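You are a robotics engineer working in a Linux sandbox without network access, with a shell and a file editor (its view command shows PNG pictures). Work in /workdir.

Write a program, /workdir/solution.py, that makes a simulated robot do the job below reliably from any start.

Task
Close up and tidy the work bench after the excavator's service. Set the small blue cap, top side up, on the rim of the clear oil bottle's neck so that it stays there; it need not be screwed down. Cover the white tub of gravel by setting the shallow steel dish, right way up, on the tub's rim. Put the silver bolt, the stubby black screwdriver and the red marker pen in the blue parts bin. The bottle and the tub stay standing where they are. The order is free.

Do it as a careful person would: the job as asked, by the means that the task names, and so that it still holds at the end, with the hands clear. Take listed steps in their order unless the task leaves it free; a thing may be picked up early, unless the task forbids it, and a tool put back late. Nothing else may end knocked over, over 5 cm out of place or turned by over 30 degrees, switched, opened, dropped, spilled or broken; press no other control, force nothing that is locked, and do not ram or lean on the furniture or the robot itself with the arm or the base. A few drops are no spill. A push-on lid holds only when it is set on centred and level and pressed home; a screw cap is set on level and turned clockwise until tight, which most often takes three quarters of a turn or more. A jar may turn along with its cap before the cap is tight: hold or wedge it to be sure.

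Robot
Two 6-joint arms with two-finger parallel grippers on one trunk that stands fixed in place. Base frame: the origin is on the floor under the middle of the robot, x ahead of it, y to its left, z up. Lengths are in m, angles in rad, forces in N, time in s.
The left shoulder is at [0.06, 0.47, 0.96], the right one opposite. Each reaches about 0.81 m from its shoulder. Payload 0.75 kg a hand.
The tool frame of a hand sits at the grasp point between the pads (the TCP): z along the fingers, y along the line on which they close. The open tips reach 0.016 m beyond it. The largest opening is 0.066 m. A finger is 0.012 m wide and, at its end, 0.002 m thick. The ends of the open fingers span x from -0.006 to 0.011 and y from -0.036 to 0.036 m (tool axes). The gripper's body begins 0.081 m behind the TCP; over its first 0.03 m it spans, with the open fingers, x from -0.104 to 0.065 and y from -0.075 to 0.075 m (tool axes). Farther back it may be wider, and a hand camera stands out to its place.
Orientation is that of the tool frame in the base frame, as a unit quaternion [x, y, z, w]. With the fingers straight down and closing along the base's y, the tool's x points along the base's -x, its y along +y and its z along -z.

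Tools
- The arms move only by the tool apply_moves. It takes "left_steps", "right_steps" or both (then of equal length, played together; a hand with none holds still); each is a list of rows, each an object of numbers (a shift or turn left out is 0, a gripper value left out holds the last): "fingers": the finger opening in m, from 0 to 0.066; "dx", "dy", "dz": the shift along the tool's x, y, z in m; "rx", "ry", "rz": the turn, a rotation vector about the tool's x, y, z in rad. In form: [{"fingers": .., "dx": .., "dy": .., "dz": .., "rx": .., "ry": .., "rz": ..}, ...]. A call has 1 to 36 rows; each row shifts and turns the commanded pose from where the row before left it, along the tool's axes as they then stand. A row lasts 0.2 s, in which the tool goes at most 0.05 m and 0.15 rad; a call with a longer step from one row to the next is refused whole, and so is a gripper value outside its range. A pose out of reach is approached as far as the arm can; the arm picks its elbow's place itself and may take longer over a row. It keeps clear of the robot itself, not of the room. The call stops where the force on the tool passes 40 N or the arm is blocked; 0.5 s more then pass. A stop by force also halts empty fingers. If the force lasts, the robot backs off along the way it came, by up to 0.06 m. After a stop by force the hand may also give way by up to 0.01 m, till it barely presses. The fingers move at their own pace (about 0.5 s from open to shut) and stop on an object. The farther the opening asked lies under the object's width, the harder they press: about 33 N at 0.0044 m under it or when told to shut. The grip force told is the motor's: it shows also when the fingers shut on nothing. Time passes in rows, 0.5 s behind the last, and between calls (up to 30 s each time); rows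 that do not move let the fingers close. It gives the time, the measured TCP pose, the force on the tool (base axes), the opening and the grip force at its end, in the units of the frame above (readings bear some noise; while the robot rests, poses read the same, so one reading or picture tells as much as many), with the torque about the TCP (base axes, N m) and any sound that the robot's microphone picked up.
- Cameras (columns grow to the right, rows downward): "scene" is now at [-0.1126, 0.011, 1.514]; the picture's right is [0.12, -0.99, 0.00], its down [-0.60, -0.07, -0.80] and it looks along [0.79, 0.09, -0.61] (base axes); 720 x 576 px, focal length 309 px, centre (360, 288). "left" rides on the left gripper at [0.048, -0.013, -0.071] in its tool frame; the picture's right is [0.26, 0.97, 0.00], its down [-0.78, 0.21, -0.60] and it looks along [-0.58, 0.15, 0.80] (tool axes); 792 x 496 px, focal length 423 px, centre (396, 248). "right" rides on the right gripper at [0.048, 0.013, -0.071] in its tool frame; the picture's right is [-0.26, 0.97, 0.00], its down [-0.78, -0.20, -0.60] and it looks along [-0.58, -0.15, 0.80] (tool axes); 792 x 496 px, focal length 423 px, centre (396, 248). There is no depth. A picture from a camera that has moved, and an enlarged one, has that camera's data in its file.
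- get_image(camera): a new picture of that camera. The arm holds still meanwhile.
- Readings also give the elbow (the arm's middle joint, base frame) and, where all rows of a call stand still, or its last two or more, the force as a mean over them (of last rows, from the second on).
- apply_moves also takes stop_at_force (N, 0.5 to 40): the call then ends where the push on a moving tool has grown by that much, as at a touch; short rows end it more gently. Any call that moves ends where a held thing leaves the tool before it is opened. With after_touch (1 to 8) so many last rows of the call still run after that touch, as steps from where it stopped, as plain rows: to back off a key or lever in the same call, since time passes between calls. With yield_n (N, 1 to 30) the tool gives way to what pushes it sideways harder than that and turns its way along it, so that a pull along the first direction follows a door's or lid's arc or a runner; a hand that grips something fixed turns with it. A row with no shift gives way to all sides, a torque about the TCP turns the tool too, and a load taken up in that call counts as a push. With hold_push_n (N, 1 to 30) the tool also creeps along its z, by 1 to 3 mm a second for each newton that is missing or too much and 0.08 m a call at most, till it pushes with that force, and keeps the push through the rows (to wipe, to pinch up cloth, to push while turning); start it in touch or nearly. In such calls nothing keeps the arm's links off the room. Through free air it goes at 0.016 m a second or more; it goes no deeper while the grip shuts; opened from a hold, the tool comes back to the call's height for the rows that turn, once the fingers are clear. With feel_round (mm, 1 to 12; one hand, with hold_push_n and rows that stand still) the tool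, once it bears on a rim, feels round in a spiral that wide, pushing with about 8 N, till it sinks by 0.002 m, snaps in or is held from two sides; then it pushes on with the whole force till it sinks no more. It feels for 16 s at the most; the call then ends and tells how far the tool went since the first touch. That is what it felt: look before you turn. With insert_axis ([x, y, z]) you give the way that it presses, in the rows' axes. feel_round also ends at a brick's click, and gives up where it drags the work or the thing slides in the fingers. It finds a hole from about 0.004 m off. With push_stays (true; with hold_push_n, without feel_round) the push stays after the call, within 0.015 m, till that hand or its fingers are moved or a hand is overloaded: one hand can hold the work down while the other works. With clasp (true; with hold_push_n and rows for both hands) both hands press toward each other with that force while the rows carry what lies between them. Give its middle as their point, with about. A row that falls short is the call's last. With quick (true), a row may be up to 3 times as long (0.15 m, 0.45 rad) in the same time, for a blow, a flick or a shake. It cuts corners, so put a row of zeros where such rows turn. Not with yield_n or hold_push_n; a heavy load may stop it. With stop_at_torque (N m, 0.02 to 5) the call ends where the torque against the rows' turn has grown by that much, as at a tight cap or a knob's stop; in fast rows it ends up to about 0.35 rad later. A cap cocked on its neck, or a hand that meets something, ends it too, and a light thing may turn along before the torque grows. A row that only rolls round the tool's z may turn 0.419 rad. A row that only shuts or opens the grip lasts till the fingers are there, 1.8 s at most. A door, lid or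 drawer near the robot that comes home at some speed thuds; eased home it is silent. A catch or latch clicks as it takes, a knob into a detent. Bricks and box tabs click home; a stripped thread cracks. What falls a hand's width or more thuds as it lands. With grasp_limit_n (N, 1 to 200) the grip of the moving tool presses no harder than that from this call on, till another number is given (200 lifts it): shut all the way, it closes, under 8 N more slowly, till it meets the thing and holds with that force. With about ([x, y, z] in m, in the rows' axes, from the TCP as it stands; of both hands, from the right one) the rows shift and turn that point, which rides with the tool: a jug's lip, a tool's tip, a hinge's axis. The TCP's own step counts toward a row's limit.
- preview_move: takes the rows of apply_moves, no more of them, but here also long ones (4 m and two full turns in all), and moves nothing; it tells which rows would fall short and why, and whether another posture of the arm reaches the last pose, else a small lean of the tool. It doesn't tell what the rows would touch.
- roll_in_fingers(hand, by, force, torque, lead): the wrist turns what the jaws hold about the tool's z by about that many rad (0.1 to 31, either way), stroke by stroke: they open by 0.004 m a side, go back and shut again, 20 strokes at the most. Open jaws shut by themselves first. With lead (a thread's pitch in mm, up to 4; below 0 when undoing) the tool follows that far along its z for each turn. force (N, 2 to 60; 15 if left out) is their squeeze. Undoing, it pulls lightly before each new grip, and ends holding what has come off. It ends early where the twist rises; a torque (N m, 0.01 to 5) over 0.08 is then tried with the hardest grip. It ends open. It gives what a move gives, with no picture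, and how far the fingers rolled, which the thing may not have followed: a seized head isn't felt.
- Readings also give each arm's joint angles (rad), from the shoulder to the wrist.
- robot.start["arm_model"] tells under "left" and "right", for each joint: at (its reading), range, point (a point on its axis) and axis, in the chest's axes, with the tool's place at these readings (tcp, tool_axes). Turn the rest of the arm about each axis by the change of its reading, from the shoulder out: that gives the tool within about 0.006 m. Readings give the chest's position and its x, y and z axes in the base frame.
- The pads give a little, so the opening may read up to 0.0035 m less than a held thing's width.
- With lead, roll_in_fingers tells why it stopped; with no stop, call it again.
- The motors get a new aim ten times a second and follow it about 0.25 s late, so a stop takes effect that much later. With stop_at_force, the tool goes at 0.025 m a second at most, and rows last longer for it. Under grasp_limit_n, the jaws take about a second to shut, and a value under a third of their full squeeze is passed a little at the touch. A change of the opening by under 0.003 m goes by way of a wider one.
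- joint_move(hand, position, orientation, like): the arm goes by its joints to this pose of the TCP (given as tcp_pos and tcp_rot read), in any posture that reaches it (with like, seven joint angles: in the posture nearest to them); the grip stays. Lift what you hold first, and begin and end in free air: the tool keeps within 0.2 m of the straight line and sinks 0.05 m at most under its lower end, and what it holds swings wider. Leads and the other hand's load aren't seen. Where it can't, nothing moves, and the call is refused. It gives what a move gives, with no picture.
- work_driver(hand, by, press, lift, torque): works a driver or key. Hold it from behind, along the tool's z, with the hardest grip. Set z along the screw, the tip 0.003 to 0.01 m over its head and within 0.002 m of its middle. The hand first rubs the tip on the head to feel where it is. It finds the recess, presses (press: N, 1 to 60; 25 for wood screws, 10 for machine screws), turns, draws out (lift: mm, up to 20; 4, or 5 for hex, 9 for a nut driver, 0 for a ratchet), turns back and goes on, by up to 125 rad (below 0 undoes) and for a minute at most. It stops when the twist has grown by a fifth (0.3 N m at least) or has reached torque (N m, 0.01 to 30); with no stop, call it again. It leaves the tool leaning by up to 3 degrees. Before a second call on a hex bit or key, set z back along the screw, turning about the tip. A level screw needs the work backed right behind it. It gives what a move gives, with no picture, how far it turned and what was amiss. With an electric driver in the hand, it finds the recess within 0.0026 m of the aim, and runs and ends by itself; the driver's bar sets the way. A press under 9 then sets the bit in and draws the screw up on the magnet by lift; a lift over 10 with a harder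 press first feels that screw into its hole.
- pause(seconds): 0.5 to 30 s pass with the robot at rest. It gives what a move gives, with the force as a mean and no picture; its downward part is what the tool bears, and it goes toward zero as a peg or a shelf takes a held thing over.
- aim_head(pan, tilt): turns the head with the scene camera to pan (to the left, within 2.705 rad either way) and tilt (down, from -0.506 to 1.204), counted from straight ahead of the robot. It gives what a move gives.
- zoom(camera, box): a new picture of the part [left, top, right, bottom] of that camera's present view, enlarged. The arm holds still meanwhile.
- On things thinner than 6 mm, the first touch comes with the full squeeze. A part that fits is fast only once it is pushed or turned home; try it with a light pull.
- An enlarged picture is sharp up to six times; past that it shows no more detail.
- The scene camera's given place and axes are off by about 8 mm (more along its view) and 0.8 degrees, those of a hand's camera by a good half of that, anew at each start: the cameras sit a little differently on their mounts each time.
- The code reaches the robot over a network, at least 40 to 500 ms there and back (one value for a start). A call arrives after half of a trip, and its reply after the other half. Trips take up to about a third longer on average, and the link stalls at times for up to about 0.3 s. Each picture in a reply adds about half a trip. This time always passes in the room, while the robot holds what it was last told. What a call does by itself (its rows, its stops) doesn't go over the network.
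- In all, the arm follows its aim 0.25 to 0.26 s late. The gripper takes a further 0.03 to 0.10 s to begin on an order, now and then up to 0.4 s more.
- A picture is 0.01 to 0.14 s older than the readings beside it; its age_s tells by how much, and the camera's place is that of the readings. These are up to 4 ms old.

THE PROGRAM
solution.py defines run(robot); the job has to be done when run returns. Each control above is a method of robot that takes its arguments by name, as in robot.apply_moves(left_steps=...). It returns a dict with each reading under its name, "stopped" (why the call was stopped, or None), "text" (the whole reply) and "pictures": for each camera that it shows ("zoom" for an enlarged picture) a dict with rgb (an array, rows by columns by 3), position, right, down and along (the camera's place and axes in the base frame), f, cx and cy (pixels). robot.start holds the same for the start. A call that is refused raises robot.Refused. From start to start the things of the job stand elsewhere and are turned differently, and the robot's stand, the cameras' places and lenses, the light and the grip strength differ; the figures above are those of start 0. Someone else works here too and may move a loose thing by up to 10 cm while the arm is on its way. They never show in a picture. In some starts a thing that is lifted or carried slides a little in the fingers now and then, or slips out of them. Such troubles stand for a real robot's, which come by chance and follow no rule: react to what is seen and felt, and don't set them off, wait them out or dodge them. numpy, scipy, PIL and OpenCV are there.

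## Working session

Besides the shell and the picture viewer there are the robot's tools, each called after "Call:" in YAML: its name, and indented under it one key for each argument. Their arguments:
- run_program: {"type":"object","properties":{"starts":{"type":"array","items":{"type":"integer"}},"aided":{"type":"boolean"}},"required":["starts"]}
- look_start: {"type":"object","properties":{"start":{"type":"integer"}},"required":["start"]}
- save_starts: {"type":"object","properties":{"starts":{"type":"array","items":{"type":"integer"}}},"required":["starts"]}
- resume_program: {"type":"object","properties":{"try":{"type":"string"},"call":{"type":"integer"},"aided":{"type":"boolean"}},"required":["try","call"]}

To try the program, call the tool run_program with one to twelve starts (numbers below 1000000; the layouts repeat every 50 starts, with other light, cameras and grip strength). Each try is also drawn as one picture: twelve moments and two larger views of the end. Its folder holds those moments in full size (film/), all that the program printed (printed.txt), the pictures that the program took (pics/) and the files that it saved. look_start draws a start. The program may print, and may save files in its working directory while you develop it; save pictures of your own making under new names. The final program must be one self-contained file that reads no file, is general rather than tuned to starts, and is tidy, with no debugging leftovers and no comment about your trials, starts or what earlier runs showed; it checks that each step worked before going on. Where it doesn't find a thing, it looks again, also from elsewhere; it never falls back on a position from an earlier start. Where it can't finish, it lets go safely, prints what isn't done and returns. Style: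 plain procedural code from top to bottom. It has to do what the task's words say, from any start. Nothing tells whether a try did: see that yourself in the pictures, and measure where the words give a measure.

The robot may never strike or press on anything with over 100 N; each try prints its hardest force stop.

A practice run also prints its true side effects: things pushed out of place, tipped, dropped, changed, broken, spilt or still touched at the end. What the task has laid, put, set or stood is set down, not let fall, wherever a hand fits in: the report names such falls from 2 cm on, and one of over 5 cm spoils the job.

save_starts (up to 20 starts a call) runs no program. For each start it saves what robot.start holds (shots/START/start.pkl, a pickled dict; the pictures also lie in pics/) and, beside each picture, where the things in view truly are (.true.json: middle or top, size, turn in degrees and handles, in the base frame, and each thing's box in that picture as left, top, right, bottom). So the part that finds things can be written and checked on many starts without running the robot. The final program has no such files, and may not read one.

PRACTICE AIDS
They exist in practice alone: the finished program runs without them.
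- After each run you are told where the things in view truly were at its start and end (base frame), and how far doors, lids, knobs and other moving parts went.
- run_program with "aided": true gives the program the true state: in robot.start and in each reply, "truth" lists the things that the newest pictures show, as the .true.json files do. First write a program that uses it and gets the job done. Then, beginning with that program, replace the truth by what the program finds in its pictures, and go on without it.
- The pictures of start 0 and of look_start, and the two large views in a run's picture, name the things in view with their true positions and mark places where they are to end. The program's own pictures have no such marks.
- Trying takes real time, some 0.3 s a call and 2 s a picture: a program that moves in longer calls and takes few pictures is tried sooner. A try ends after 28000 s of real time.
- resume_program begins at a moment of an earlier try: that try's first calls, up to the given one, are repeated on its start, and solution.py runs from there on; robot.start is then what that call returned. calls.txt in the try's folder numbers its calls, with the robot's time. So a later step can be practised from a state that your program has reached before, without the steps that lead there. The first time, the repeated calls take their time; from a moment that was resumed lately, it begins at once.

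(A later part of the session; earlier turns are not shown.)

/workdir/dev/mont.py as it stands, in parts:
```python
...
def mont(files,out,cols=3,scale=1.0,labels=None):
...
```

```bash
cd /workdir && head -c 1500 runs/044_start246/calls.txt; echo; ls runs/044_start246/pics | grep -v json | sort -n | sed 's/.png//' | tr '\n' ' ' | sed 's/_zoom/z/g; s/_left/L/g; s/_right/R/g; s/_scene/S/g'
```

```text
1 2.5 s apply_moves
2 3.5 s apply_moves
3 4.5 s apply_moves
4 5.7 s aim_head
5 5.8 s zoom
6 6.0 s zoom
7 6.2 s zoom
8 6.4 s zoom
9 6.6 s zoom
10 6.8 s zoom
11 7.0 s zoom
12 7.2 s zoom
13 9.2 s apply_moves
14 9.3 s get_image
15 12.6 s apply_moves
16 12.7 s get_image
17 16.8 s apply_moves
18 17.0 s get_image
19 23.5 s apply_moves
20 23.6 s get_image
21 30.9 s apply_moves
22 31.0 s get_image
23 33.5 s apply_moves
24 36.4 s apply_moves
25 36.5 s get_image
26 40.1 s apply_moves
27 40.2 s get_image
28 44.4 s apply_moves
29 44.5 s get_image
30 51.0 s apply_moves
31 51.1 s get_image
32 58.5 s apply_moves
33 58.6 s get_image
34 60.9 s apply_moves
35 67.8 s zoom
36 68.0 s zoom
37 68.2 s zoom
38 68.4 s zoom
39 68.6 s zoom
40 68.8 s zoom
41 69.0 s zoom
42 69.2 s zoom
43 86.1 s apply_moves
44 88.3 s apply_moves
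45 89.5 s apply_moves
46 89.7 s get_image
47 91.8 s apply_moves
48 93.0 s apply_moves
49 94.3 s apply_moves
50 95.3 s apply_moves
51 96.3 s apply_moves
52 97.4 s apply_moves
53 98.4 s apply_moves
54 98.5 s get_image
55 99.7 s apply_moves
56 100.7 s apply_moves
57 101.8 s apply_moves
58 103.2 s apply_moves
59 104.8 s apply_moves
60 108.7 s apply_moves
61 110.9 s apply_moves
62 112.5 s apply_moves
63 112.7 s zoom
64 114.8 s apply_moves
65 115.0 s zoom
66 116.3 s apply_moves
67 117.3 s apply_moves
68 118.4 s apply_moves
69 119.4 s apply_moves
70 120.5 s apply_moves
71 121.5 s apply_moves
72 122.5 s apply_moves
73 123.6 s apply_moves
74 124.6 s apply_moves
75 125.6 s apply_moves
76 126
000L 000R 000S 006z 007z 008z 009z 010z 011z 012z 013z 015L 018L 020L 023L 026L 030R 032R 035R 038R 041R 043z 045z 046z 047z 048z 049z 050z 051z 056L 066L 077z 080z 100L 102z 103z 104z 105z 106z 107z 108z 109z 114L 122L 131z 134z 152L 154z 155z 156z 157z 158z 159z 160z 161z 165L 169z 170z 171z 172z 173z 174z 176z 177z 180L 187L 200z 201z 202z 203z 204z 205z 206z 207z 211L 214L 219R 223R 227L 229L 231L 233L 236L 239R 241R 244R 246R 248R 250z 252z 253z 254z 255z 256z 257z 258z 262L 271L 278L 282L 283z 299L 302z 303z 304z 305z 306z 307z 308z 309z 313R 322R 329R 332R 333z 339R 341R 352R 365R 371R 393R 396z 397z 398z 399z 400z 401z 402z 403z 406L 410L 414R 419R 423L 425L 427L 429L 432L 436R 438R 440R 442R 444R 446z 448z 449z 450z 451z 452z 453z 454z 457L 461L 464R 469R 473L 475L 477L 479L 481L 484R 487R 489R 491R 493R 495z 496z 497z 498z 499z 500z 501z 502z 
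```

```bash
cd /workdir && cat parts/p1_arm.py; sed -n 128,175p runs/044_start246/calls.txt | tr '\n' ';'; cat dev/pics.py
```

```text
# ---------------------------------------------------------------- geometry

def turn(axis, angle):
    """Rotation matrices about the x, y or z axis (0, 1 or 2)."""
    c, s = np.cos(angle), np.sin(angle)
    i, j = (axis + 1) % 3, (axis + 2) % 3
    m = np.zeros(np.shape(c) + (3, 3))
    m[..., axis, axis] = 1
    m[..., i, i], m[..., i, j], m[..., j, i], m[..., j, j] = c, -s, s, c
    return m


def rotation(vector):
    return Rotation.from_rotvec(vector).as_matrix()


def rotation_vector(matrix):
    return Rotation.from_matrix(matrix).as_rotvec()


def frame(position, axes):
    """Poses as 4 x 4 matrices."""
    position, axes = np.asarray(position, float), np.asarray(axes, float)
    pose = np.zeros(np.broadcast_shapes(position.shape[:-1], axes.shape[:-2]) + (4, 4))
    pose[..., :3, :3], pose[..., :3, 3], pose[..., 3, 3] = axes, position, 1
    return pose


def shifted(pose, offset):
    return frame(pose[..., :3, 3] + offset, pose[..., :3, :3])


def carry(pose, points):
    """Points given in a pose's axes, in the base frame."""
    return points @ np.swapaxes(pose[..., :3, :3], -1, -2) + pose[..., None, :3, 3]


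def length(vectors):
    return np.linalg.norm(vectors, axis=-1)


def unit(vectors):
    return vectors / np.maximum(length(vectors), 1e-9)[..., None]


def excess(value):
    return np.maximum(value, 0)


def heading(angle):
    return np.stack([np.cos(angle), np.sin(angle), np.zeros(np.shape(angle))], -1)


def grid(*values):
    """All combinations of the values, one flat array for each argument."""
    return [a.ravel() for a in np.meshgrid(*values, indexing="ij")]


def block(xs, ys, zs):
    """Points that fill a box; each argument is from, to and count."""
    return np.stack(grid(*(np.linspace(*span) for span in (xs, ys, zs))), -1)


# ---------------------------------------------------------------- the arms

SHOULDER = {"left": np.array([0.06, 0.47, 0.96]), "right": np.array([0.06, -0.47, 0.96])}
UPPER_ARM, FOREARM, WRIST = np.array([0.06, 0.0, 0.3]), 0.3, 0.2
JOINT_LOW = np.array([-1.5, -1.2, 0.5, -1.9, 0.25, -2.95])
JOINT_HIGH = np.array([1.5, 1.12, 2.5, 1.9, 2.15, 2.95])
# With the elbow straighter than this, the joints' friction alone can read as enough force for a stop.
STRETCHED = 1.0
OPEN, EMPTY, STILL = 0.066, 0.0012, {"dx": 0.0}


def link_frames(hand, q):
    """Poses of upper arm, forearm, wrist housing and tool."""
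    q = np.asarray(q)
    upper = turn(2, q[..., 0]) @ turn(1, q[..., 1])
    elbow = SHOULDER[hand] + upper @ UPPER_ARM
    fore = upper @ turn(1, q[..., 2] - np.pi / 2)
    wrist = elbow + fore[..., 0] * FOREARM
    housing = fore @ turn(0, q[..., 3])
    tool = housing @ turn(1, q[..., 4]) @ turn(0, q[..., 5]) @ turn(1, np.pi / 2)
    return (frame(SHOULDER[hand], upper), frame(elbow, fore), frame(wrist, housing),
            frame(wrist + tool[..., 2] * WRIST, tool))


def tool_at(hand, q):
    return link_frames(hand, q)[3]


def solve_joints(hand, pose):
    """Joint angles for tool poses, elbow up."""
    axes = pose[..., :3, :3]
    wrist = pose[..., :3, 3] - axes[..., 2] * WRIST - SHOULDER[hand]
    upper, bend = length(UPPER_ARM), np.arctan2(UPPER_ARM[0], UPPER_ARM[2])
    cosine = (length(wrist) ** 2 - upper ** 2 - FOREARM ** 2) / (2 * upper * FOREARM)
    elbow = np.arccos(np.clip(cosine, -1, 1))
    rise = (np.arctan2(wrist[..., 2], length(wrist[..., :2]))
            + np.arctan2(FOREARM * np.sin(elbow), upper + FOREARM * np.cos(elbow)))
    waist = np.arctan2(wrist[..., 1], wrist[..., 0])
    fore = turn(2, waist) @ turn(1, elbow - rise)
    m = np.swapaxes(fore, -1, -2) @ axes @ turn(1, -np.pi / 2)
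    return np.stack([waist, np.pi / 2 - bend - rise, elbow + bend,
                     np.arctan2(m[..., 1, 0], -m[..., 2, 0]),
                     np.arccos(np.clip(m[..., 0, 0], -1, 1)),
                     np.arctan2(m[..., 0, 1], m[..., 0, 2])], -1)


def joints_for(hand, pose):
    """Joint angles for tool poses; NaN where the arm does not get there."""
    q = solve_joints(hand, pose)
    return np.where(((q > JOINT_LOW) & (q < JOINT_HIGH)).all(-1)[..., None], q, np.nan)


def bearing(hand, point):
    """Direction of a point as seen from the shoulder."""
    away = np.asarray(point)[..., :2] - SHOULDER[hand][:2]
    return np.arctan2(away[..., 1], away[..., 0])


def pointing(direction, lean, roll):
    """Tool axes: fingers down, leaning out toward a direction, rolled about themselves."""
    return turn(2, direction) @ turn(1, np.pi - lean) @ turn(2, roll)


def arm_errors(hand, calibration):
    """How an arm's foot is displaced, and how far its joints lie from their readings."""
    numbers = calibration[ARM_PART[hand]]
    tilt = rotation(numbers[15:18])
    return frame(SHOULDER[hand] + numbers[12:15] - tilt @ SHOULDER[hand], tilt), numbers[:6]


def tool_for_reading(hand, reading, calibration):
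    foot, offsets = arm_errors(hand, calibration)
    return foot @ tool_at(hand, reading + offsets)


def reading_for(S, hand, q):
    foot, offsets = arm_errors(hand, S.calibration)
    return solve_joints(hand, np.linalg.inv(foot) @ tool_at(hand, q)) - offsets


def read_joints(S, hand):
    axes = Rotation.from_quat(S.reply[hand + "_tcp_rot"]).as_matrix()
    return solve_joints(hand, frame(S.reply[hand + "_tcp_pos"], axes))


def true_tool(S, hand):
    return tool_for_reading(hand, read_joints(S, hand), S.calibration)


def true_joints(S, hand):
    """The posture in which a faultless arm would hold its tool as this one does."""
    return solve_joints(hand, true_tool(S, hand))


def finger_gap(S, hand):
    return S.reply[hand + "_finger_gap"]


def trailing(hand, q):
    """Reading minus aim of each joint after a move up and after a move down its scale."""
    reach = [(pose[:3, 3] - SHOULDER[hand]) @ heading(q[0]) for pose in link_frames(hand, q)]
    shoulder = max(np.dot(reach, [0, 0.047, 0.052, 0.026]), 0.009)
    return (-np.array([0.003, 0.002, 0.010, 0.003, 0.003, 0.003]),
            np.array([0.003, shoulder, 0.008, 0.003, 0.007, 0.003]))


def tool_rows(hand, aims, pace):
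    """Rows of apply_moves that take the tool through these joint angles."""
    aims = np.array(aims)
    poses = tool_at(hand, aims)
    steps = np.linalg.inv(poses[:-1]) @ poses[1:]
    effort = np.maximum(length(steps[:, :3, 3]) / 0.044, length(rotation_vector(steps[:, :3, :3])) / 0.13)
    effort = np.r_[0, np.cumsum(effort / pace + 1e-6)]
    marks = np.linspace(0, effort[-1], int(effort[-1]) + 2)
    poses = tool_at(hand, np.stack([np.interp(marks, effort, joint) for joint in aims.T], -1))
    steps = np.linalg.inv(poses[:-1]) @ poses[1:]
    rows = np.c_[steps[:, :3, 3], rotation_vector(steps[:, :3, :3])]
    return [dict(zip(("dx", "dy", "dz", "rx", "ry", "rz"), map(float, row))) for row in rows]


def play(S, hand, rows):
    """Play some rows; gives the reason if they were stopped."""
    for first in range(0, len(rows), 36):
        try:
            S.reply = S.robot.apply_moves(**{hand + "_steps": rows[first:first + 36]})
        except S.robot.Refused as refusal:
            raise Trouble(f"a move of the {hand} arm was refused: {refusal}") from refusal
        if S.reply["stopped"]:
            S.lag[hand] = np.mean(trailing(hand, read_joints(S, hand)), 0)
            break
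    return S.reply["stopped"]


def send(S, hand, rows):
    """Move an arm; tells whether it went all the way. Only a stretched arm may be stopped without a fault."""
    stopped = play(S, hand, rows)
    if stopped and ("force" not in stopped or read_joints(S, hand)[2] > STRETCHED):
        raise Trouble(f"the {hand} arm was {stopped}")
    return not stopped


def follow(S, hand, q, pace):
    """Move to true joint angles, aiming ahead by what each joint will trail."""
    here, q = read_joints(S, hand), reading_for(S, hand, q)
    lag = np.where(np.abs(q - here) < 0.002, S.lag[hand], np.where(q > here, *trailing(hand, q)))
    shares = np.linspace(0, 1, int(np.abs(q - here).max() / 0.05) + 2)[1:, None]
    aims = np.r_[[here - S.lag[hand]], here + shares * (q - here) - lag]
    if send(S, hand, tool_rows(hand, aims, pace) + [STILL]):
        here = read_joints(S, hand)
        S.lag[hand] = np.clip(here - aims[-1], *trailing(hand, here))


def nudge(S, hand, change):
    """Change the joints' aims a little, as they stand."""
    aim = read_joints(S, hand) - S.lag[hand]
    if send(S, hand, tool_rows(hand, [aim, aim + change], 0.1) + [STILL]):
        S.lag[hand] = read_joints(S, hand) - aim - change


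def miss(S, hand, q):
    """Distance of the fingertips and the gripper's body from where these joints put them."""
    points = np.array([[0, 0, 0.01], [0.03, 0, 0], [0, 0.03, -0.03]])
    return length(carry(true_tool(S, hand), points) - carry(tool_at(hand, q), points)).max()


def raised(q, angle):
    """Postures with the shoulder lifted."""
    return q - np.multiply.outer(angle, [0, 1, 0, 0, 0, 0])


def at_height(hand, q, height):
    """Postures whose shoulder is turned till the tool stands at a height."""
    for _ in range(3):
        tool = tool_at(hand, q)[..., :3, 3]
        q = raised(q, (height - tool[..., 2]) / length(tool[..., :2] - SHOULDER[hand][:2]))
    return q


def move_to(S, hand, q, pace, tolerance=0.02):
    """Go to a posture and make sure that the arm has got there."""
    for allowed in (0.004, tolerance, tolerance + 0.008, tolerance + 0.008):
        if miss(S, hand, q) > allowed:
            follow(S, hand, q, pace)
    if miss(S, hand, q) > tolerance + 0.008:
        raise Trouble(f"something holds the {hand} arm up")


def take_aim(S, hand, target, point, tolerance):
    """Turn the light wrist till lowering the shoulder alone will bring a point of the tool to its place."""
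    def error(q):
        lowered = tool_at(hand, at_height(hand, q, target[2, 3]))
        return (carry(lowered, point[None]) - carry(target, point[None]))[..., 0, :2]

    for _ in range(5):
        q = true_joints(S, hand)
        if length(error(q)) < tolerance:
            break
        slopes = (error(q + 0.001 * np.eye(6)[3:5]) - error(q)) / 0.001
        q[3:5] -= np.linalg.solve(slopes @ slopes.T + 0.03 ** 2 * np.eye(2), slopes @ error(q))
        follow(S, hand, q, pace=0.5)


def lower(S, hand, height, press):
    """Lower the tool by the shoulder alone, to a height or till it bears on something; gives how far it stays above."""
    # A shoulder that last moved up does not follow till its aim has come through the slack of its friction.
    if S.lag[hand][1] > 0.025:
        nudge(S, hand, -raised(np.zeros(6), S.lag[hand][1] - 0.018))
    tool = true_tool(S, hand)[:3, 3]
    slack = excess(S.lag[hand][1] + 0.005) * length((tool - SHOULDER[hand])[:2])
    above, lost = tool[2] - height, -slack
    while above > 0.0007 and lost < press:
        q, step = true_joints(S, hand), np.clip(0.5 * above, 0.002, 0.006)
        nudge(S, hand, at_height(hand, q, height + above - step) - q)
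        before, above = above, true_tool(S, hand)[2, 3] - height
        lost = max(lost + step - (before - above), -slack if height + above > tool[2] - 0.003 else 0)
    return above


def descend(S, hand, target, height, point):
    """Line up over a pose of the tool, and come down toward it by the shoulder alone."""
    move_to(S, hand, at_height(hand, solve_joints(hand, target), true_tool(S, hand)[2, 3]), 0.4, 0.01)
    take_aim(S, hand, target, point, 0.002)
    move_to(S, hand, at_height(hand, true_joints(S, hand), target[2, 3] + height), 0.4, 0.012)


def hover(S, hand, target, point):
    """Come to rest just above a pose of the tool, on the way down to it."""
    descend(S, hand, target, 0.02, point)
    lower(S, hand, target[2, 3] + 0.008, 0.012)
    take_aim(S, hand, target, point, 0.0012)


def lifted(hand, q, height):
    """A posture with the tool higher: straight up, or by the shoulder where that would stretch the arm."""
    pose = shifted(tool_at(hand, q), height * UP)
    straight = joints_for(hand, pose)
    return straight if straight[2] > STRETCHED else at_height(hand, q, pose[2, 3])


def lift(S, hand, height):
    move_to(S, hand, lifted(hand, true_joints(S, hand), height), 0.4, 0.015)


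def set_fingers(S, hand, opening):
    """Open or shut the fingers; a stop halts them, and then the order is given again."""
    for _ in range(6):
        if abs(finger_gap(S, hand) - opening) < 0.002 or not play(S, hand, [{"fingers": float(opening)}, STILL, STILL]):
            return
    raise Trouble(f"the {hand} fingers do not move")


128 196.6 s get_image;129 202.9 s apply_moves;130 203.1 s zoom;131 203.2 s zoom;132 203.4 s zoom;133 203.7 s zoom;134 203.8 s zoom;135 204.0 s zoom;136 204.2 s zoom;137 204.4 s zoom;138 210.8 s apply_moves;139 214.3 s apply_moves;140 214.4 s get_image;141 216.5 s apply_moves;142 219.8 s apply_moves;143 220.9 s apply_moves;144 221.0 s zoom;145 221.2 s zoom;146 221.4 s zoom;147 221.6 s zoom;148 221.8 s zoom;149 222.0 s zoom;150 222.2 s zoom;151 222.4 s zoom;152 231.3 s apply_moves;153 232.8 s apply_moves;154 232.9 s get_image;155 234.7 s apply_moves;156 236.1 s apply_moves;157 237.2 s apply_moves;158 238.2 s apply_moves;159 239.2 s apply_moves;160 239.4 s get_image;161 240.5 s apply_moves;162 241.5 s apply_moves;163 242.6 s apply_moves;164 244.0 s apply_moves;165 245.6 s apply_moves;166 248.8 s apply_moves;167 249.6 s apply_moves;168 251.0 s apply_moves;169 252.7 s apply_moves;170 256.2 s apply_moves;171 257.2 s apply_moves;172 257.4 s zoom;173 257.5 s zoom;174 257.7 s zoom;175 257.9 s zoom;exec(open('/workdir/dev/lib.py').read())
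L=load(sys.argv[1]); ks=[int(k) for k in sys.argv[2].split(',')]; sc=float(sys.argv[3]) if len(sys.argv)>3 else 0.6
mont([bgr(rgb(list(L[k][2]['pictures'].values())[0])) for k in ks],'/workdir/view/m.png',int(sys.argv[4]) if len(sys.argv)>4 else 3,sc,[f"{k} {L[k][1].get('tag')}" for k in ks])
```

```bash
cd /workdir && cat parts/p5_plan.py
```

```text
# ---------------------------------------------------------------- planning

# Points on the undersides of gripper and arm, so close together that the bin's wall does not fit between them.
GRIPPER = np.concatenate([
    block((-0.018, 0.018, 2), (-0.075, 0.075, 19), (-0.076, -0.076, 1)),
    block((-0.006, 0.006, 2), (-0.075, 0.075, 7), (-0.076, -0.076, 1)),
    block((-0.021, 0.021, 2), (-0.075, 0.075, 3), (-0.083, -0.091, 2)),
    block((-0.024, 0.024, 2), (-0.075, 0.075, 7), (-0.098, -0.098, 1)),
    block((-0.047, 0, 6), (-0.024, 0.024, 4), (0, 0, 1)) @ turn(1, 0.436).T + [-0.061, 0, -0.114],
    block((-0.052, -0.03, 4), (-0.024, 0.024, 3), (-0.108, -0.108, 1)),
    block((-0.115, -0.045, 3), (-0.024, 0.024, 3), (-0.118, -0.118, 1)),
    block((-0.028, 0.028, 2), (-0.032, 0.032, 2), (-0.11, -0.22, 11))])
CAMERA_BODY = block((-0.012, 0.016, 4), (-0.01, 0.01, 3), (0.002, -0.016, 2))
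FOREARM_BODY = np.r_[block((-0.04, 0.32, 19), (-0.042, 0.042, 2), (-0.04, -0.04, 1)),
                     block((-0.04, 0.32, 37), (0, 0, 1), (-0.04, -0.04, 1))]
FINGER_EDGES = np.concatenate([FINGER[:4] + share * (FINGER[4:] - FINGER[:4]) for share in np.linspace(0, 1.2, 7)]
                              + [KNUCKLE[3::5]])
NO_LOAD = np.zeros((0, 3))
# How things are gripped: the fingers' opening before and on the thing, height of the fingertips, turn round
# the thing, span along it, distance from its axis, slope of the gripped wall, the hand's bank, its most pitch,
# and what it costs to lift the thing and to set it down with a stretched arm.
GRIP_FIELDS = ("opening", "width", "tips", "round", "along", "radius", "slope", "bank", "pitch", "strain")
GRIPS = {name: SimpleNamespace(**dict(zip(GRIP_FIELDS, row))) for name, row in {
    "cap": (0.052, (0.028, 0.036), 0.0025, np.pi, (0, 0), 0, 0, 0, -0.25, (6, 6)),
    "dish": (0.04, (0.0012, 0.008), 0.016, np.pi, (0, 0), 0.0675, 0.33, 0, 0.85, (1200, 150)),
    "marker": (0.034, (0.012, 0.021), 0.001, 0.5, (-0.02, 0.02), 0, 0, 0.36, 0.85, (10, 10)),
    "screwdriver": (0.05, (0.024, 0.039), 0.002, 0.5, (-0.028, -0.018), 0, 0, 0.42, 0.85, (10, 10)),
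    "bolt": (0.026, (0.005, 0.02), 0.0005, 0.9, (-0.008, 0.002), 0, 0, 0.33, 0.85, (10, 10)),
    "bin": (0.04, (0.0012, 0.014), 0.1, np.pi, (-0.05, 0.05), 0.071, 0, 0, 0.85, (20, 20))}.items()}
# From how far, and at what slant, a hand's camera looks at each goal.
LOOKS = {"bench": (0.3, 0.0), "bin": (0.32, 0.0), "tub": (0.25, 0.5), "bottle": (0.17, 0.6)}
# Margins round the things, and what it costs to come within each.
MARGINS, MARGIN_COSTS = np.array([0.004, 0.007, 0.011, 0.017, 0.026]), np.array([30, 12, 2.5, 1, 0.5])
FLOOR_CORNER, FLOOR_CELL, FLOOR_SHAPE = np.array([0.1, -0.85]), 0.002, (450, 850)
EASY, TIGHT, BLOCKED = 12.0, 21.0, 45.0
LIFT, MOST_FALL, SLIDE = 0.04, 0.042, 0.036
# The wrist stays this far ahead of the waist's axis; near that axis the arm would swing round.
WRIST_AHEAD = 0.16


def height_map(things, bench=True):
    """For each cell of the bench and each margin, the height under which a point is within that margin."""
    heights = np.zeros(FLOOR_SHAPE + MARGINS.shape, np.float32) + np.float32(BENCH_Z + MARGINS if bench else 0)
    for name, pose in things.items():
        first = np.clip((pose[:2, 3] - 0.17 - FLOOR_CORNER) / FLOOR_CELL, 0, np.subtract(FLOOR_SHAPE, 170)).astype(int)
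        points = FLOOR_CORNER + (first + np.moveaxis(np.mgrid[:170, :170], 0, -1) + 0.5) * FLOOR_CELL
        window = heights[first[0]:first[0] + 170, first[1]:first[1] + 170]
        for prism in PRISMS[name]:
            near = beside(prism, pose, points)[..., None] < MARGINS
            window[:] = np.maximum(window, near * (pose[2, 3] + prism[5] + MARGINS))
    return heights


def free_space(things, touching=()):
    """Height maps for the arm, and for fingers and load, which may come near what is named in touching."""
    rest = {name: pose for name, pose in things.items() if name not in touching}
    return SimpleNamespace(arm=height_map(things), fingers=height_map(rest, "bench" not in touching))


def grip_space(S, name):
    return free_space(S.things, ("bench", name, support(S, name)))


def headroom(heights, points):
    """How far sets of points stay above a height map, for each margin."""
    cells = [(points[..., k] - np.float32(FLOOR_CORNER[k])) / FLOOR_CELL for k in (0, 1)]
    rows, columns = (np.clip(cells[k], 0, FLOOR_SHAPE[k] - 1).astype(np.int32) for k in (0, 1))
    under = heights.reshape(-1, len(MARGINS)).take(np.moveaxis(rows * FLOOR_SHAPE[1] + columns, -1, 0), 0)
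    return (np.moveaxis(points[..., 2], -1, 0)[..., None] - under).min(0)


def crowding(space, hand, ways, gap, load=NO_LOAD):
    """Cost of how near an arm comes to things in ways (rows of postures), with a load's points in its tool's axes."""
    _, fore, _, tool = (pose.astype(np.float32) for pose in link_frames(hand, np.nan_to_num(ways)))
    fingers = np.concatenate([finger_points(FINGER_EDGES, side, np.expand_dims(gap, (-2, -1))) for side in (-1, 1)], -2)
    body = np.r_[GRIPPER, CAMERA_BODY + MOUNT[hand][:3, 3]]
    parts = [(space.arm, fore, FOREARM_BODY), (space.arm, tool, body), (space.fingers, tool, fingers)]
    if load.size:
        parts.append((space.fingers, tool, load[..., None, :, :]))
    room = np.min([headroom(heights, carry(pose, np.float32(points))) for heights, pose, points in parts], 0).min(-2)
    return np.clip(-room / 0.004, 0, 1) @ MARGIN_COSTS + 1000 * excess(-room[..., 0]) + 0 * ways.sum((-2, -1))


def awkwardness(hand, q, strain=6):
    """Cost of postures: near a joint's limit, stretched, with the wrist far rolled or the hand far tilted."""
    room = np.minimum(q - JOINT_LOW, JOINT_HIGH - q)
    return ((2 * excess(1 - room / 0.3) ** 2).sum(-1) + 0.3 * q[..., 3] ** 2 + 0.03 * q[..., 5] ** 2
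            + strain * excess(STRETCHED - q[..., 2]) ** 2 + 2.4 * (1 + tool_at(hand, q)[..., 2, 2]))


def grip_box(name):
    grip = GRIPS[name]
    return [-1, -1, -0.85, -1, grip.along[0]], [1, 1, grip.pitch, 1, grip.along[1]]


def past_middle(numbers):
    """Numbers from -1 to 1, of which the middle half count as zero."""
    return np.sign(numbers) * excess(2 * np.abs(numbers) - 1)


def grips_for(name, numbers):
    """Grips on a thing: the tool's pose in its axes before and after the fingers shut, their opening and a cost.

    The numbers are the turn round the thing, side, pitch, bank and place along it.
    A rod that is taken askew needs a wider opening, and turns square to the fingers as they shut.
    The bin is taken by the top of a side wall, or of the middle of its back wall."""
    grip, (angle, side, pitch, bank, along) = GRIPS[name], numbers.T
    if name == "bin":
        angle = np.round(angle + 1) / 2
        along = np.where(angle == 0.5, BIN_HALF[1] - BIN_HALF[0], along)
    angle = grip.round * (past_middle(angle) if name in RODS else angle)
    skew = angle * (name in RODS)
    opening = (grip.opening + 0.012 * np.sin(np.abs(skew))) / np.cos(skew)
    bank = grip.bank * grip.opening / opening * past_middle(bank)
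    axes = turn(0, bank - grip.slope) @ turn(2, np.where(side > 0, np.pi, 0)) @ turn(1, np.pi + pitch)
    tips = fingertips(0 * opening if grip.slope else opening) - PAD
    pad = np.stack(np.broadcast_arrays(0, grip.radius, grip.tips - (tips * axes[:, None, 2]).sum(-1).min(-1)), -1)
    square = frame(pad - axes @ PAD, axes)
    seen_edge_on = excess(-0.35 - pitch) * (name == "dish")
    cost = 12 * np.abs(skew) + 4 * np.abs(bank) + 15 * bank ** 2 + 10 * seen_edge_on
    before, after = standing(along, 0, angle, 0) @ square, standing(along, 0, angle - skew, 0) @ square
    return SimpleNamespace(grip=before, hold=after, opening=opening, cost=cost)


def fingertips(gap):
    return np.concatenate([finger_points(FINGER[:2], side, np.expand_dims(gap, -1)) for side in (-1, 1)], -2)


def arc(hand, tool, heights):
    """Postures at some heights over poses of the tool, from where the shoulder alone brings it down."""
    return at_height(hand, joints_for(hand, tool)[..., None, :], tool[..., None, 2, 3] + heights)


def before_grip(hand, tool):
    """The posture from which the hand's camera has a last look at what is to be gripped."""
    offset = tool[..., :3, :3] @ [0.008, 0, -0.045]
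    offset[..., 2] = np.maximum(offset[..., 2], LIFT)
    return joints_for(hand, shifted(tool, offset))


def grip_cost(S, name, space, hand, tool, opening):
    """Cost of gripping a thing at some poses of the tool; postures that have failed before are shunned."""
    ways = np.concatenate([arc(hand, tool, [0, 0.025]), before_grip(hand, tool)[:, None]], 1)
    failures = sum(8 * np.exp(-(length(ways[:, 0, :5] - q[:5]) / 0.3) ** 2) for q in S.failures[hand])
    return awkwardness(hand, ways, GRIPS[name].strain[0]).mean(1) + crowding(space, hand, ways, opening) + failures


def goal_box(goal):
    """Range of x, y, turn, roll, tilt and gap over the seat, where a thing is set down."""
    if goal == "bin":
        return [-0.1, -0.06, -np.pi, -0.6, -0.8, 0.002], [0.1, 0.06, np.pi, 0.6, 0.8, 0.04]
    if goal == "bench":
        return [0.3, -0.55, -np.pi, 0, 0, 0], [0.66, 0.4, np.pi, 0, 0, 0]
    return [0, 0, -np.pi, 0, 0, 0], [0, 0, np.pi, 0, 0, 0]


def goal_poses(S, name, goal, numbers):
    x, y, yaw, roll, tilt, gap = numbers.T
    axes = turn(1, tilt) @ turn(0, roll)
    poses = standing(x, y, yaw) @ frame([0, 0, 0], axes)
    if goal != "bench":
        poses = S.things[goal] @ poses
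    poses[:, 2, 3] = SEAT_Z[goal] + gap - (surface_points(name) @ axes[:, 2].T).min(0)
    return poses


def middle_of(name):
    """The point of a thing round which its weight lies."""
    return np.array([[np.mean(GRIPS[name].along), 0, AXIS_HEIGHT.get(name, 0)]])


def fall_height(name, goal, poses):
    """How far a thing's middle sinks when it is let go."""
    return carry(poses, middle_of(name))[..., 0, 2] - middle_of(name)[0, 2] - SEAT_Z[goal]


def bare_room(S, name):
    """For each cell of the map, how far round it the bench is bare or covered by this thing alone."""
    shown = on_level(S.map.camera, project(S.map.camera, carry(S.sources[name], surface_points(name))))
    hull = cv2.convexHull(((MAP_CORNER - shown[:, :2]) / CELL)[:, ::-1].astype(np.int32))
    own = morph(cv2.fillConvexPoly(np.zeros(MAP_SHAPE, np.uint8), hull, 1), cv2.MORPH_DILATE, 31)
    bare = morph((S.map.bare | own) & S.map.bench, cv2.MORPH_CLOSE, 25)
    return cv2.distanceTransform(bare.astype(np.uint8), cv2.DIST_L2, 5) * CELL


def goal_space(S, name, goal):
    # What lies loose in the bin may be brushed, so it counts as lower than it is.
    things = {other: shifted(pose, -0.012 * UP * (support(S, other) == "bin"))
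              for other, pose in others(S, name).items()}
    space = free_space(things, ("bench",) if goal == "bin" else ("bench", goal))
    space.room = bare_room(S, name) if goal == "bench" else None
    return space


def goal_cost(S, space, hand, name, goal, holds, numbers):
    poses, opening = goal_poses(S, name, goal, numbers), GRIPS[name].opening
    tool, cost = poses @ holds, 0.5 * numbers[:, 3] ** 2 + numbers[:, 4] ** 2
    if goal == "bin":
        fall = fall_height(name, goal, poses)
        tips = carry(tool, fingertips(opening))
        cost += (fall / 0.014) ** 2 + 400 * excess(fall - 0.015) + 3000 * excess(fall + 0.005 - MOST_FALL)
        cost += 3000 * excess(SEAT_Z[goal] + 0.002 - tips[..., 2].min(-1))
        inside = carry(np.linalg.inv(S.things[goal]), np.concatenate([tips, carry(poses, surface_points(name))], -2))
        cost += 20000 * excess(np.abs(inside[..., :2]) - BIN_INSIDE).max((-2, -1))
    if goal == "bench":
        room = map_value(space.room, poses[:, :3, 3]) - length(surface_points(name)[:, :2]).max()
        cost += 100 * excess(0.04 - room) + 3000 * excess(0.005 - room)
    ways = arc(hand, tool, [0, 0.035, 0.07, 0.105] if goal == "bin" else [0, LIFT])
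    load = carry(np.linalg.inv(holds), surface_points(name))
    return cost + awkwardness(hand, ways[:, 0], GRIPS[name].strain[1]) + crowding(space, hand, ways, opening, load)


def plan_transfer(S, hand, name, goal, pick=True, then=None, like=None):
    """The best grip and place for taking a thing to a goal, from where another transfer may go on.

    The numbers searched are five for the grip, six for the place and the turn of the next grip."""
    here, there = grip_space(S, name), goal_space(S, name, goal)

    def gripping(numbers):
        grips = grips_for(name, numbers[:, :5])
        tools = [(here, hand, S.things[name] @ grips.grip, grips.opening)] if pick else []
        if then:
            lying = goal_poses(S, name, goal, numbers[:, 5:11]) @ standing(0, 0, numbers[:, 11], 0)
            tools.append((there, then.hand, lying @ then.grip, then.opening))
        return tools

    def placing(numbers):
        grips = grips_for(name, numbers[:, :5])
        return grips.cost + goal_cost(S, there, hand, name, goal, grips.hold, numbers[:, 5:11])

    def reach_there(numbers):
        holds = grips_for(name, numbers[:, :5]).hold
        return joints_for(hand, goal_poses(S, name, goal, numbers[:, 5:11]) @ holds).sum(1)

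    def reach_here(numbers):
        postures = [joints_for(arm, tool) + before_grip(arm, tool) for _, arm, tool, _ in gripping(numbers)]
        return np.hstack([numbers, *postures]).sum(1)

    def cost(numbers):
        return placing(numbers) + sum(grip_cost(S, name, *each) for each in gripping(numbers))

    free_turn = np.pi if then and name not in RODS else 0
    low, high = (a + b + [c] for a, b, c in zip(grip_box(name), goal_box(goal), (-free_turn, free_turn)))
    tries = random_tries(low, high, 100000 if then else 40000)
    tries = tries[np.isfinite(batched(reach_there, tries))]
    tries = tries[np.isfinite(batched(reach_here, tries))][:12000 if goal in ("bin", "bench") else 2000]
    if len(tries) > 2000:
        tries = tries[np.argsort(batched(placing, tries))[:2000]]
    if like:
        tries = np.r_[tries, [like.numbers]]
    numbers, total = search(cost, tries, low, high, 64 if goal == "bin" else 16)
    best = grips_for(name, numbers[None, :5])
    return SimpleNamespace(name=name, hand=hand, goal=goal, cost=total, numbers=numbers, then=then,
                           grip=best.grip[0], hold=best.hold[0], opening=best.opening[0],
                           target=goal_poses(S, name, goal, numbers[None, 5:11])[0])


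def choose_transfer(S, name):
    """Straight to the goal if that goes well, or else by way of a free spot on the bench."""
    goal = GOALS[name]
    hands = sorted(HANDS, key=lambda hand: length(S.things[goal][:2, 3] - SHOULDER[hand][:2]))
    plans = [plan_transfer(S, hands[0], name, goal)]
    if plans[0].cost > (10 if goal == "bin" else 1):
        plans.append(plan_transfer(S, hands[1], name, goal))
    if min(plan.cost for plan in plans) > EASY:
        ideal = plan_transfer(S, hands[0], name, goal, pick=False)
        plans.append(plan_transfer(S, hands[0], name, goal, like=ideal))
        detour = ideal.cost + 8 * (1 + S.detours[name])
        for hand in hands:
            if min(plan.cost for plan in plans) > detour:
                plans.append(plan_transfer(S, hand, name, "bench", then=ideal))
                plans[-1].cost += detour
    return min(plans, key=lambda plan: plan.cost)


def cost_among(S, name, things):
    """What the transfer of a thing would cost if things stood otherwise."""
    return choose_transfer(SimpleNamespace(**{**vars(S), "things": things}), name).cost


def all_else_done(S, name):
    """How things will stand when only one of them is left to do."""
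    things = {other: pose for other, pose in S.things.items() if other == name or other not in GOALS}
    for other, goal in GOALS.items():
        if other != name and other not in RODS and goal in things:
            things[other] = standing(*things[goal][:2, 3], 0, SEAT_Z[goal])
    return things


def plan_grip(S, name, poses, box, opening):
    """The grip of the nearer hand on a thing that goes best with all of some poses of that thing."""
    space, hand = grip_space(S, name), min(HANDS, key=lambda hand: length(poses[0][:2, 3] - SHOULDER[hand][:2]))

    def cost(numbers):
        return sum(grip_cost(S, name, space, hand, pose @ grips_for(name, numbers).grip, opening) for pose in poses)

    numbers, total = search(cost, random_tries(*box, 2000), *box, 16)
    best = grips_for(name, numbers[None])
    return SimpleNamespace(name=name, hand=hand, cost=total, grip=best.grip[0], opening=opening)


def plan_rake(S, rod, side):
    """A pose of the wide open hand with one fingertip close beside a rod, which it draws along as the hand closes."""
    aside = standing(0, side * (0.9 * AXIS_HEIGHT[rod] - OPEN / 2), 0, AXIS_HEIGHT[rod])
    plan = plan_grip(S, rod, [S.things[rod] @ aside], np.multiply(grip_box(rod), [0, 1, 1, 0, 1]), OPEN)
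    plan.grip = aside @ plan.grip
    return plan


def plan_slide(S, shift):
    """A grip on the bin for sliding it a little over the bench."""
    pose = S.things["bin"]
    plan = plan_grip(S, "bin", [pose, shifted(pose, shift)], grip_box("bin"), GRIPS["bin"].opening)
    plan.shift = shift
    return plan


def choose_slide(S, name, to_beat):
    """The slide of the bin, away from a part or toward the robot, that best brings that part's cost under a mark."""
    pose, best = S.things["bin"], None
    place = carry(np.linalg.inv(pose) @ S.things[name], middle_of(name))[0, :2]
    for way in (pose[:3, :2] @ unit(np.clip(place, -BIN_HALF, BIN_HALF) - place), heading(np.pi)):
        plan = plan_slide(S, SLIDE * way)
        cost = cost_among(S, name, {**S.things, "bin": shifted(pose, plan.shift)}) if plan.cost < BLOCKED else np.inf
        if cost < to_beat:
            best, to_beat = plan, cost
    return best


def plan_placing(S, plan):
    """The best place at the goal for a thing as it now sits in the fingers."""
    space, (low, high) = goal_space(S, plan.name, plan.goal), goal_box(plan.goal)
    if plan.then:
        low, high = plan.numbers[5:11] - [0.02, 0.02, 0.1, 0, 0, 0], plan.numbers[5:11] + [0.02, 0.02, 0.1, 0, 0, 0]
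    wide = plan.goal in ("bin", "bench") and not plan.then
    tries = np.r_[random_tries(low, high, 6000 if wide else 300), [np.clip(plan.numbers[5:11], low, high)]]

    def cost(numbers):
        turning = 1 - np.cos(numbers[:, 2] - plan.numbers[7])
        return turning + goal_cost(S, space, plan.hand, plan.name, plan.goal, plan.hold, numbers)

    numbers, total = search(cost, tries, low, high, 32 if wide else 4)
    if total > BLOCKED:
        raise Trouble(f"no way to set the {plan.name} down as it is held")
    plan.numbers[5:11], plan.target = numbers, goal_poses(S, plan.name, plan.goal, numbers[None])[0]


def plan_way(S, hand, goal):
    """Two postures by way of which an arm gets to a goal: one over its start, one over its end."""
    space, gap = free_space(S.things), finger_gap(S, hand)
    # A rod may swivel between the pads, so it crosses the bench with room to hang down.
    swivels = (-1.4, -0.7, 0.7, 1.4) if S.held in RODS else ()
    hanging = np.concatenate([S.load] + [(S.load[::4] - PAD) @ turn(1, angle) + PAD for angle in swivels])

    def passage(a, b, count, load=S.load):
        ways = a[..., None, :] + np.linspace(0, 1, count)[:, None] * (b - a)[..., None, :]
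        distance = length(np.diff(tool_at(hand, ways)[..., :3, 3], axis=-2)).sum(-1)
        costs = crowding(space, hand, ways[..., None, :], gap, load)
        return distance * (1 + 10 * costs.mean(-1)) + 0.2 * excess(costs.max(-1) - costs[..., [0, -1]].max(-1))

    def over(q):
        higher = [q] + [lifted(hand, q, height) for height in (0.04, 0.08, 0.12, 0.16)]
        vias = raised(np.array(higher), np.array([0, 0.1, 0.2, 0.35, 0.55])[:, None]).reshape(-1, 6)
        reach = (link_frames(hand, vias)[2][:, :3, 3] - SHOULDER[hand]) @ heading(q[0])
        return vias[(vias[:, 1] >= min(q[1], JOINT_LOW[1])) & (reach >= min(reach[0], WRIST_AHEAD))]

    start = true_joints(S, hand)
    first, last = over(start), over(goal)
    costs = passage(start, first, 12)[:, None] + passage(first[:, None], last, 24, hanging) + passage(goal, last, 12)
    i, j = np.unravel_index(costs.argmin(), costs.shape)
    return first[i], last[j]


def plan_look(S, hand, goal, points, like):
    """A posture much like another from which the hand's camera sees some points of a goal past the fingers."""
    contents = [name for name in GOALS if support(S, name) == GOALS[name] == goal]
    space, screens = free_space(S.things), height_map(others(S, goal, *contents), False)
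    camera, blind, (distance, slant) = tool_camera(S, hand), finger_mask(S, hand), LOOKS[goal]
    blind = morph(np.pad(blind, 300, constant_values=True), cv2.MORPH_DILATE, 21)
    depth = cv2.distanceTransform(blind.astype(np.uint8), cv2.DIST_L2, 3)

    def cost(q):
        tool = tool_at(hand, q)
        pixels = project(camera, carry(np.linalg.inv(tool), points)) + 300
        pixels = np.clip(pixels, 0, np.subtract(depth.shape[::-1], 1)).astype(int)
        covered = depth[pixels[..., 1], pixels[..., 0]]
        eye = (tool @ camera.pose)[:, :3, 3]
        rays = points[::3, None] + np.linspace(0.05, 0.8, 12)[:, None] * (eye[:, None, None] - points[::3, None])
        hidden, away = (headroom(screens, rays)[..., 0] < 0).mean(-1), eye - points.mean(0)
        return ((20 * np.minimum(covered / 20, 1) + covered / 20).mean(-1) + 15 * hidden
                + (np.log(length(away) / distance) / 0.15) ** 2 + ((np.arccos(unit(away)[:, 2]) - slant) / 0.2) ** 2
                + 3 * crowding(space, hand, q[:, None], finger_gap(S, hand)) + awkwardness(hand, q)
                + ((q - like) ** 2) @ [2, 1, 1, 1, 1, 1])

    low, high = np.maximum(like - 0.9, JOINT_LOW + 0.03), np.minimum(like + 0.9, JOINT_HIGH - 0.03)
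    return search(cost, random_tries(low, high, 3000), low, high, 16)[0]
```

```bash
cd /workdir && cat dev/mont.py | head -30; python3 - <<'E'
import sys; sys.path.insert(0,'dev')
from mont import mont
d='runs/044_start246/pics/'
fs=['165_left','180_left','187_left']
mont([d+f+'.png' for f in fs],'view/m.png',3,0.6,fs)
E
ls runs/044_start246/film; cat dev/slips.py dev/drop.py dev/fling.py; cat dev/lib.py
```

```text
import sys,cv2,numpy as np
def mont(files,out,cols=3,scale=1.0,labels=None):
    ims=[]
    for i,f in enumerate(files):
        im=cv2.imread(f) if isinstance(f,str) else f
        im=cv2.resize(im,None,fx=scale,fy=scale,interpolation=cv2.INTER_AREA if scale<1 else cv2.INTER_CUBIC)
        lab=labels[i] if labels else (f if isinstance(f,str) else str(i))
        im=im.copy()
        cv2.putText(im,lab[-40:],(3,14),0,0.45,(0,0,0),3);cv2.putText(im,lab[-40:],(3,14),0,0.45,(0,255,255),1)
        ims.append(im)
    h=max(i.shape[0] for i in ims);w=max(i.shape[1] for i in ims)
    rows=(len(ims)+cols-1)//cols
    M=np.zeros((rows*h,cols*w,3),np.uint8)
    for k,im in enumerate(ims):
        M[k//cols*h:k//cols*h+im.shape[0],k%cols*w:k%cols*w+im.shape[1]]=im
    cv2.imwrite(out,M)
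if __name__=='__main__':
    mont(sys.argv[4:],sys.argv[1],int(sys.argv[2]),float(sys.argv[3]))
00_0s.png
01_31s.png
02_68s.png
03_103s.png
04_128s.png
05_167s.png
06_222s.png
07_281s.png
08_354s.png
09_441s.png
10_584s.png
11_722s.png
import glob,re,sys,numpy as np
rows=[]
for f in sorted(glob.glob('/workdir/runs/*/trace.txt')):
    run=f.split('/')[-2]
    if run[:3]<'018' or run[:3] in('025','026','027'): continue
    cur=None
    for l in open(f):
        m=re.match(r'PLAN (\d+) (\w+) (\w+) (\w+) (\S+) \[(.*?)\] T\[\w+ (\S+) (\S+)',l)
        if m: cur=dict(run=run,k=int(m[1]),name=m[2],hand=m[3],goal=m[4],n=np.array(m[6].split(),float),d=np.hypot(float(m[7])-.06,float(m[8])-(.47 if m[3]=='left' else -.47)),held=0,slip=0,seen=0)
        elif cur:
            if re.search(r' (held|load) '+cur['name'],l): cur['held']+=1
            if 'slipped out' in l or 'held thing left' in l: cur['slip']=1
            if (cur['held'] or cur['slip']) and not cur['seen']: cur['seen']=1; rows.append(cur)
pm=lambda x:np.sign(x)*max(2*abs(x)-1,0)
for name in ('marker','screwdriver','bolt','dish','cap'):
    R=[r for r in rows if r['name']==name]; print(name,len(R),sum(r['slip'] for r in R))
    for r in R:
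        if r['slip']: print('   ',r['run'],r['k'],r['goal'],'skew %.2f pitch %.2f bank %.2f along %.2f d %.2f'%(pm(r['n'][0]),r['n'][2],pm(r['n'][3]),r['n'][4],r['d']),'checks passed',r['held'])
    for lab,c in (('far',lambda r:r['d']>.66),('pitch<-.6',lambda r:r['n'][2]<-.6),('pitch>.6',lambda r:r['n'][2]>.6),('bank',lambda r:abs(r['n'][3])>.7)):
        Q=[r for r in R if c(r)]; print('  ',lab,len(Q),sum(r['slip'] for r in Q),end=';')
    print()

# development only: open the fingers once while a thing is carried, to practise the recovery
import random as _random
_DROP={n:_random.choice(['way','way','over','low']) for n in GOALS}
_done=set()
_play=play
def play(S,hand,rows):
    name=S.held
    if name in _DROP and name not in _done and S.load.size and S.sources[name] is not None:
        where=_DROP[name]; callers=[]; f=_sys._getframe()
        while f: callers.append(f.f_code.co_name); f=f.f_back
        hit=(where=='over' and 'descend' in callers) or (where=='way' and 'put_down' in callers and len(rows)>7) or (where=='low' and 'lower' in callers and 'put_down' in callers) or (where=='lift' and 'put_down' in callers)
        if hit:
            _done.add(name)
            if where=='way': _play(S,hand,rows[:len(rows)//2]); rows=rows[len(rows)//2:]
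            _play(S,hand,[{'fingers':0.066},STILL,STILL]); _play(S,hand,[{'fingers':0.0},STILL,STILL])
            _p('FORCED DROP',name,where,'z %.3f'%true_tool(S,hand)[2,3],_tr(name))
            S.reply['stopped']='stopped: the held thing left the tool'
            return S.reply['stopped']
    return _play(S,hand,rows)
exec(open('/workdir/dev/lib.py').read())
for f in sorted(glob.glob('/workdir/runs/*/trace.txt')):
    run=f.split('/')[-2]
    if run[:3]<'018' or not os.path.exists(f.replace('trace.txt','log.pkl')): continue
    t=open(f).read()
    ms=re.findall(r' (\d+) gap \S+ T\[(\w+) .*\nStarting over: the \w+ has slipped',t)
    if not ms: continue
    L=load(run+'/')
    for k,name in ms:
        k=int(k); hand='left' if 'left_steps' in L[k][1] else 'right'
        if L[k][0]!='apply_moves': hand=min(HANDS,key=lambda h:L[k][3][h+'_finger_gap'])
        j=k
        while L[j][3][hand+'_finger_gap']<0.0012: j-=1
        def tr(i):
            return next((t for t in L[i][2].get('truth') or [] if TN.get(t['name'])==name),None)
        a=tr(j); e=next((tr(i) for i in range(k+3,k+14) if tr(i)),None)
        print(run,j,name,hand[0],'tcp',np.round(L[j][3][hand+'_tcp_pos'],2),np.round(L[j+1][3][hand+'_tcp_pos'],2),'stop' if L[j+1][2].get('stopped') else '    ',a and a['yaw'],'->',e and np.round(np.subtract(e['centre'],L[j+1][3][hand+'_tcp_pos']),2))
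import sys,pickle,glob,json,os,re
sys.path.insert(0,'/workdir/dev')
from mont import mont
src=''.join(open(f).read() for f in sorted(glob.glob('/workdir/parts/p*.py')))
exec(compile(src,'parts','exec'),globals())
np.set_printoptions(suppress=True,linewidth=200,precision=4)
def load(run):
    L=pickle.load(open(glob.glob(f'/workdir/runs/{run}'+('' if run.endswith('/') else '*/')+'log.pkl')[0],'rb'))
    out=[];last=None
    for name,kw,e in L:
        if 'left_tcp_pos' in e: last=e
        out.append((name,kw,e,last))
    return out
def rgb(p): return p['rgb'] if p['rgb'].ndim==3 else cv2.imdecode(p['rgb'],1)
class Replay:
    def __init__(s,entries): s.e=list(entries)
    start=None
    def _next(s,**kw):
        e=s.e.pop(0)[2]
        return dict(e,pictures={c:dict(p,rgb=rgb(p)) for c,p in e['pictures'].items()})
    zoom=get_image=_next
def start_of(L):
    e=L[0][2]
    if e['pictures'].get('left') is None: e['pictures']=load('007')[0][2]['pictures']
    for p in e['pictures'].values(): p['rgb']=rgb(p)
    return e
def shot_at(S,L,k):
    S.robot=Replay([L[k]]); S.robot.start=start_of(L); S.reply=L[k][3]
    return hand_shot(S,L[k][1]['camera'])
def scene_at(S,L,k):
    S.robot=Replay(L[k:k+8]); return scene_shot(S)
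def bgr(a): return np.ascontiguousarray(np.clip(a,0,255).astype('u1')[...,::-1])
TN={'lid':'cap','bottle of hydraulic oil':'bottle','steel parts dish':'dish','tub of model gravel':'tub','marker pen':'marker','parts bin':'bin','stubby screwdriver':'screwdriver','bolt':'bolt'}
def truth_things(ts):
    return {TN[t['name']]:standing(*t['centre'][:2],np.radians(t['yaw']-(90 if t['name']=='parts bin' else 0)),t['foot_top_z'][0]) for t in ts if t['name'] in TN}
def layout(n):
    ts=[]
    for f in glob.glob(f'/workdir/shots/{n}/pics/*.true.json'): ts+=json.load(open(f))['things']
    return truth_things(ts)
def plot_layout(things,extra=None,sc=600):
    im=np.full((int(.65*sc),int(1.3*sc),3),255,'u1')
    px=lambda p:np.int32(np.c_[(0.68-p[:,1])*sc,(0.88-p[:,0])*sc])
    for h in HANDS:
        for r in (0.5,0.587,0.7): cv2.polylines(im,[px(heading(np.linspace(-1.6,1.6,60))*r+SHOULDER[h])],False,(220,220,220))
    for n,T in things.items():
        X,Y=np.meshgrid(np.arange(im.shape[1]),np.arange(im.shape[0]))
        P=np.stack([0.88-Y/sc,0.68-X/sc,0*X+T[2,3]+0.001],-1)
        im[np.min([beside(pr,T,P[...,:2]) for pr in PRISMS[n]],0)<=0.0005]=dict(bin=(200,0,0),marker=(0,0,255),screwdriver=(0,0,0),bolt=(0,150,0),cap=(255,100,0),dish=(150,150,150),tub=(200,220,200),bottle=(0,160,255))[n]
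        if n=='bin': cv2.polylines(im,[px(carry(T,np.array([[.113,-.07,0],[.113,.07,0]])))],False,(255,200,100),5)
    return im
def dataset(run):
    """S with scene, and list of (k, tag, shot, truth things)"""
    d=glob.glob(f'/workdir/runs/{run}'+('' if run.endswith('/') else '*/')+'log.pkl')[0][:-8]; L=load(run)
    S=SimpleNamespace(calibration=pickle.load(open(d+('/cal2.pkl' if run=='007' else '/cal.pkl'),'rb')),ties=[],fingertips=[],things={})
    k0=[i for i,e in enumerate(L) if e[0]=='zoom'][0]
    S.scene=scene_at(S,L,k0); out=[]; T={}
    for k,e in enumerate(L):
        T.update(truth_things(e[2].get('truth') or []))
        if k==k0+7: out.append((k,'scene',S.scene,dict(T)))
        if e[0]=='get_image': out.append((k,e[1].get('tag') or 'cal',shot_at(S,L,k),dict(T)))
    return S,out
RUNS=['009_start%d/'%n for n in range(4,16)]
def crop(S,shot,pts,size=200,pad=1.3):
    px=project(true_camera(S,shot),pts); c=(px.min(0)+px.max(0))/2; r=max(np.ptp(px,axis=0).max()*pad/2,20); s=size/2/r
    M=np.array([[s,0,size/2-c[0]*s],[0,s,size/2-c[1]*s]])
    return cv2.warpAffine(bgr(shot.rgb),M,(size,size),flags=cv2.INTER_CUBIC),M
def overlay(S,shot,name,pose,size=300,pad=1.4,pts=None,view=None):
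    pts=carry(pose,surface_points(name) if pts is None else pts)
    im,M=crop(S,shot,pts,size,pad); cam=true_camera(S,shot); view=view or sight(S,shot)
    points,normals,offsets,prof=edge_profiles(view,name,pose,2*STEP[name])
    px=project(cam,carry(pose,points))@M[:,:2].T+M[:,2]
    for p,v in zip(px,prof[len(offsets)//2]):
        cv2.circle(im,tuple(np.int32(np.clip(p,-1e4,1e4)*8)),9,(255,0,255) if np.isnan(v) else (0,int(255*min(1,2*v)),int(255*min(1,2-2*v))),-1,cv2.LINE_AA,3)
    return im
def yaw_of(T): return np.arctan2(T[1,0],T[0,0])
def perr(name,P,T):
    a=(yaw_of(P)-yaw_of(T)+np.pi)%(2*np.pi)-np.pi if name in RODS+('bin',) else 0
    return np.r_[1000*(P-T)[:2,3],np.degrees(a)]
```

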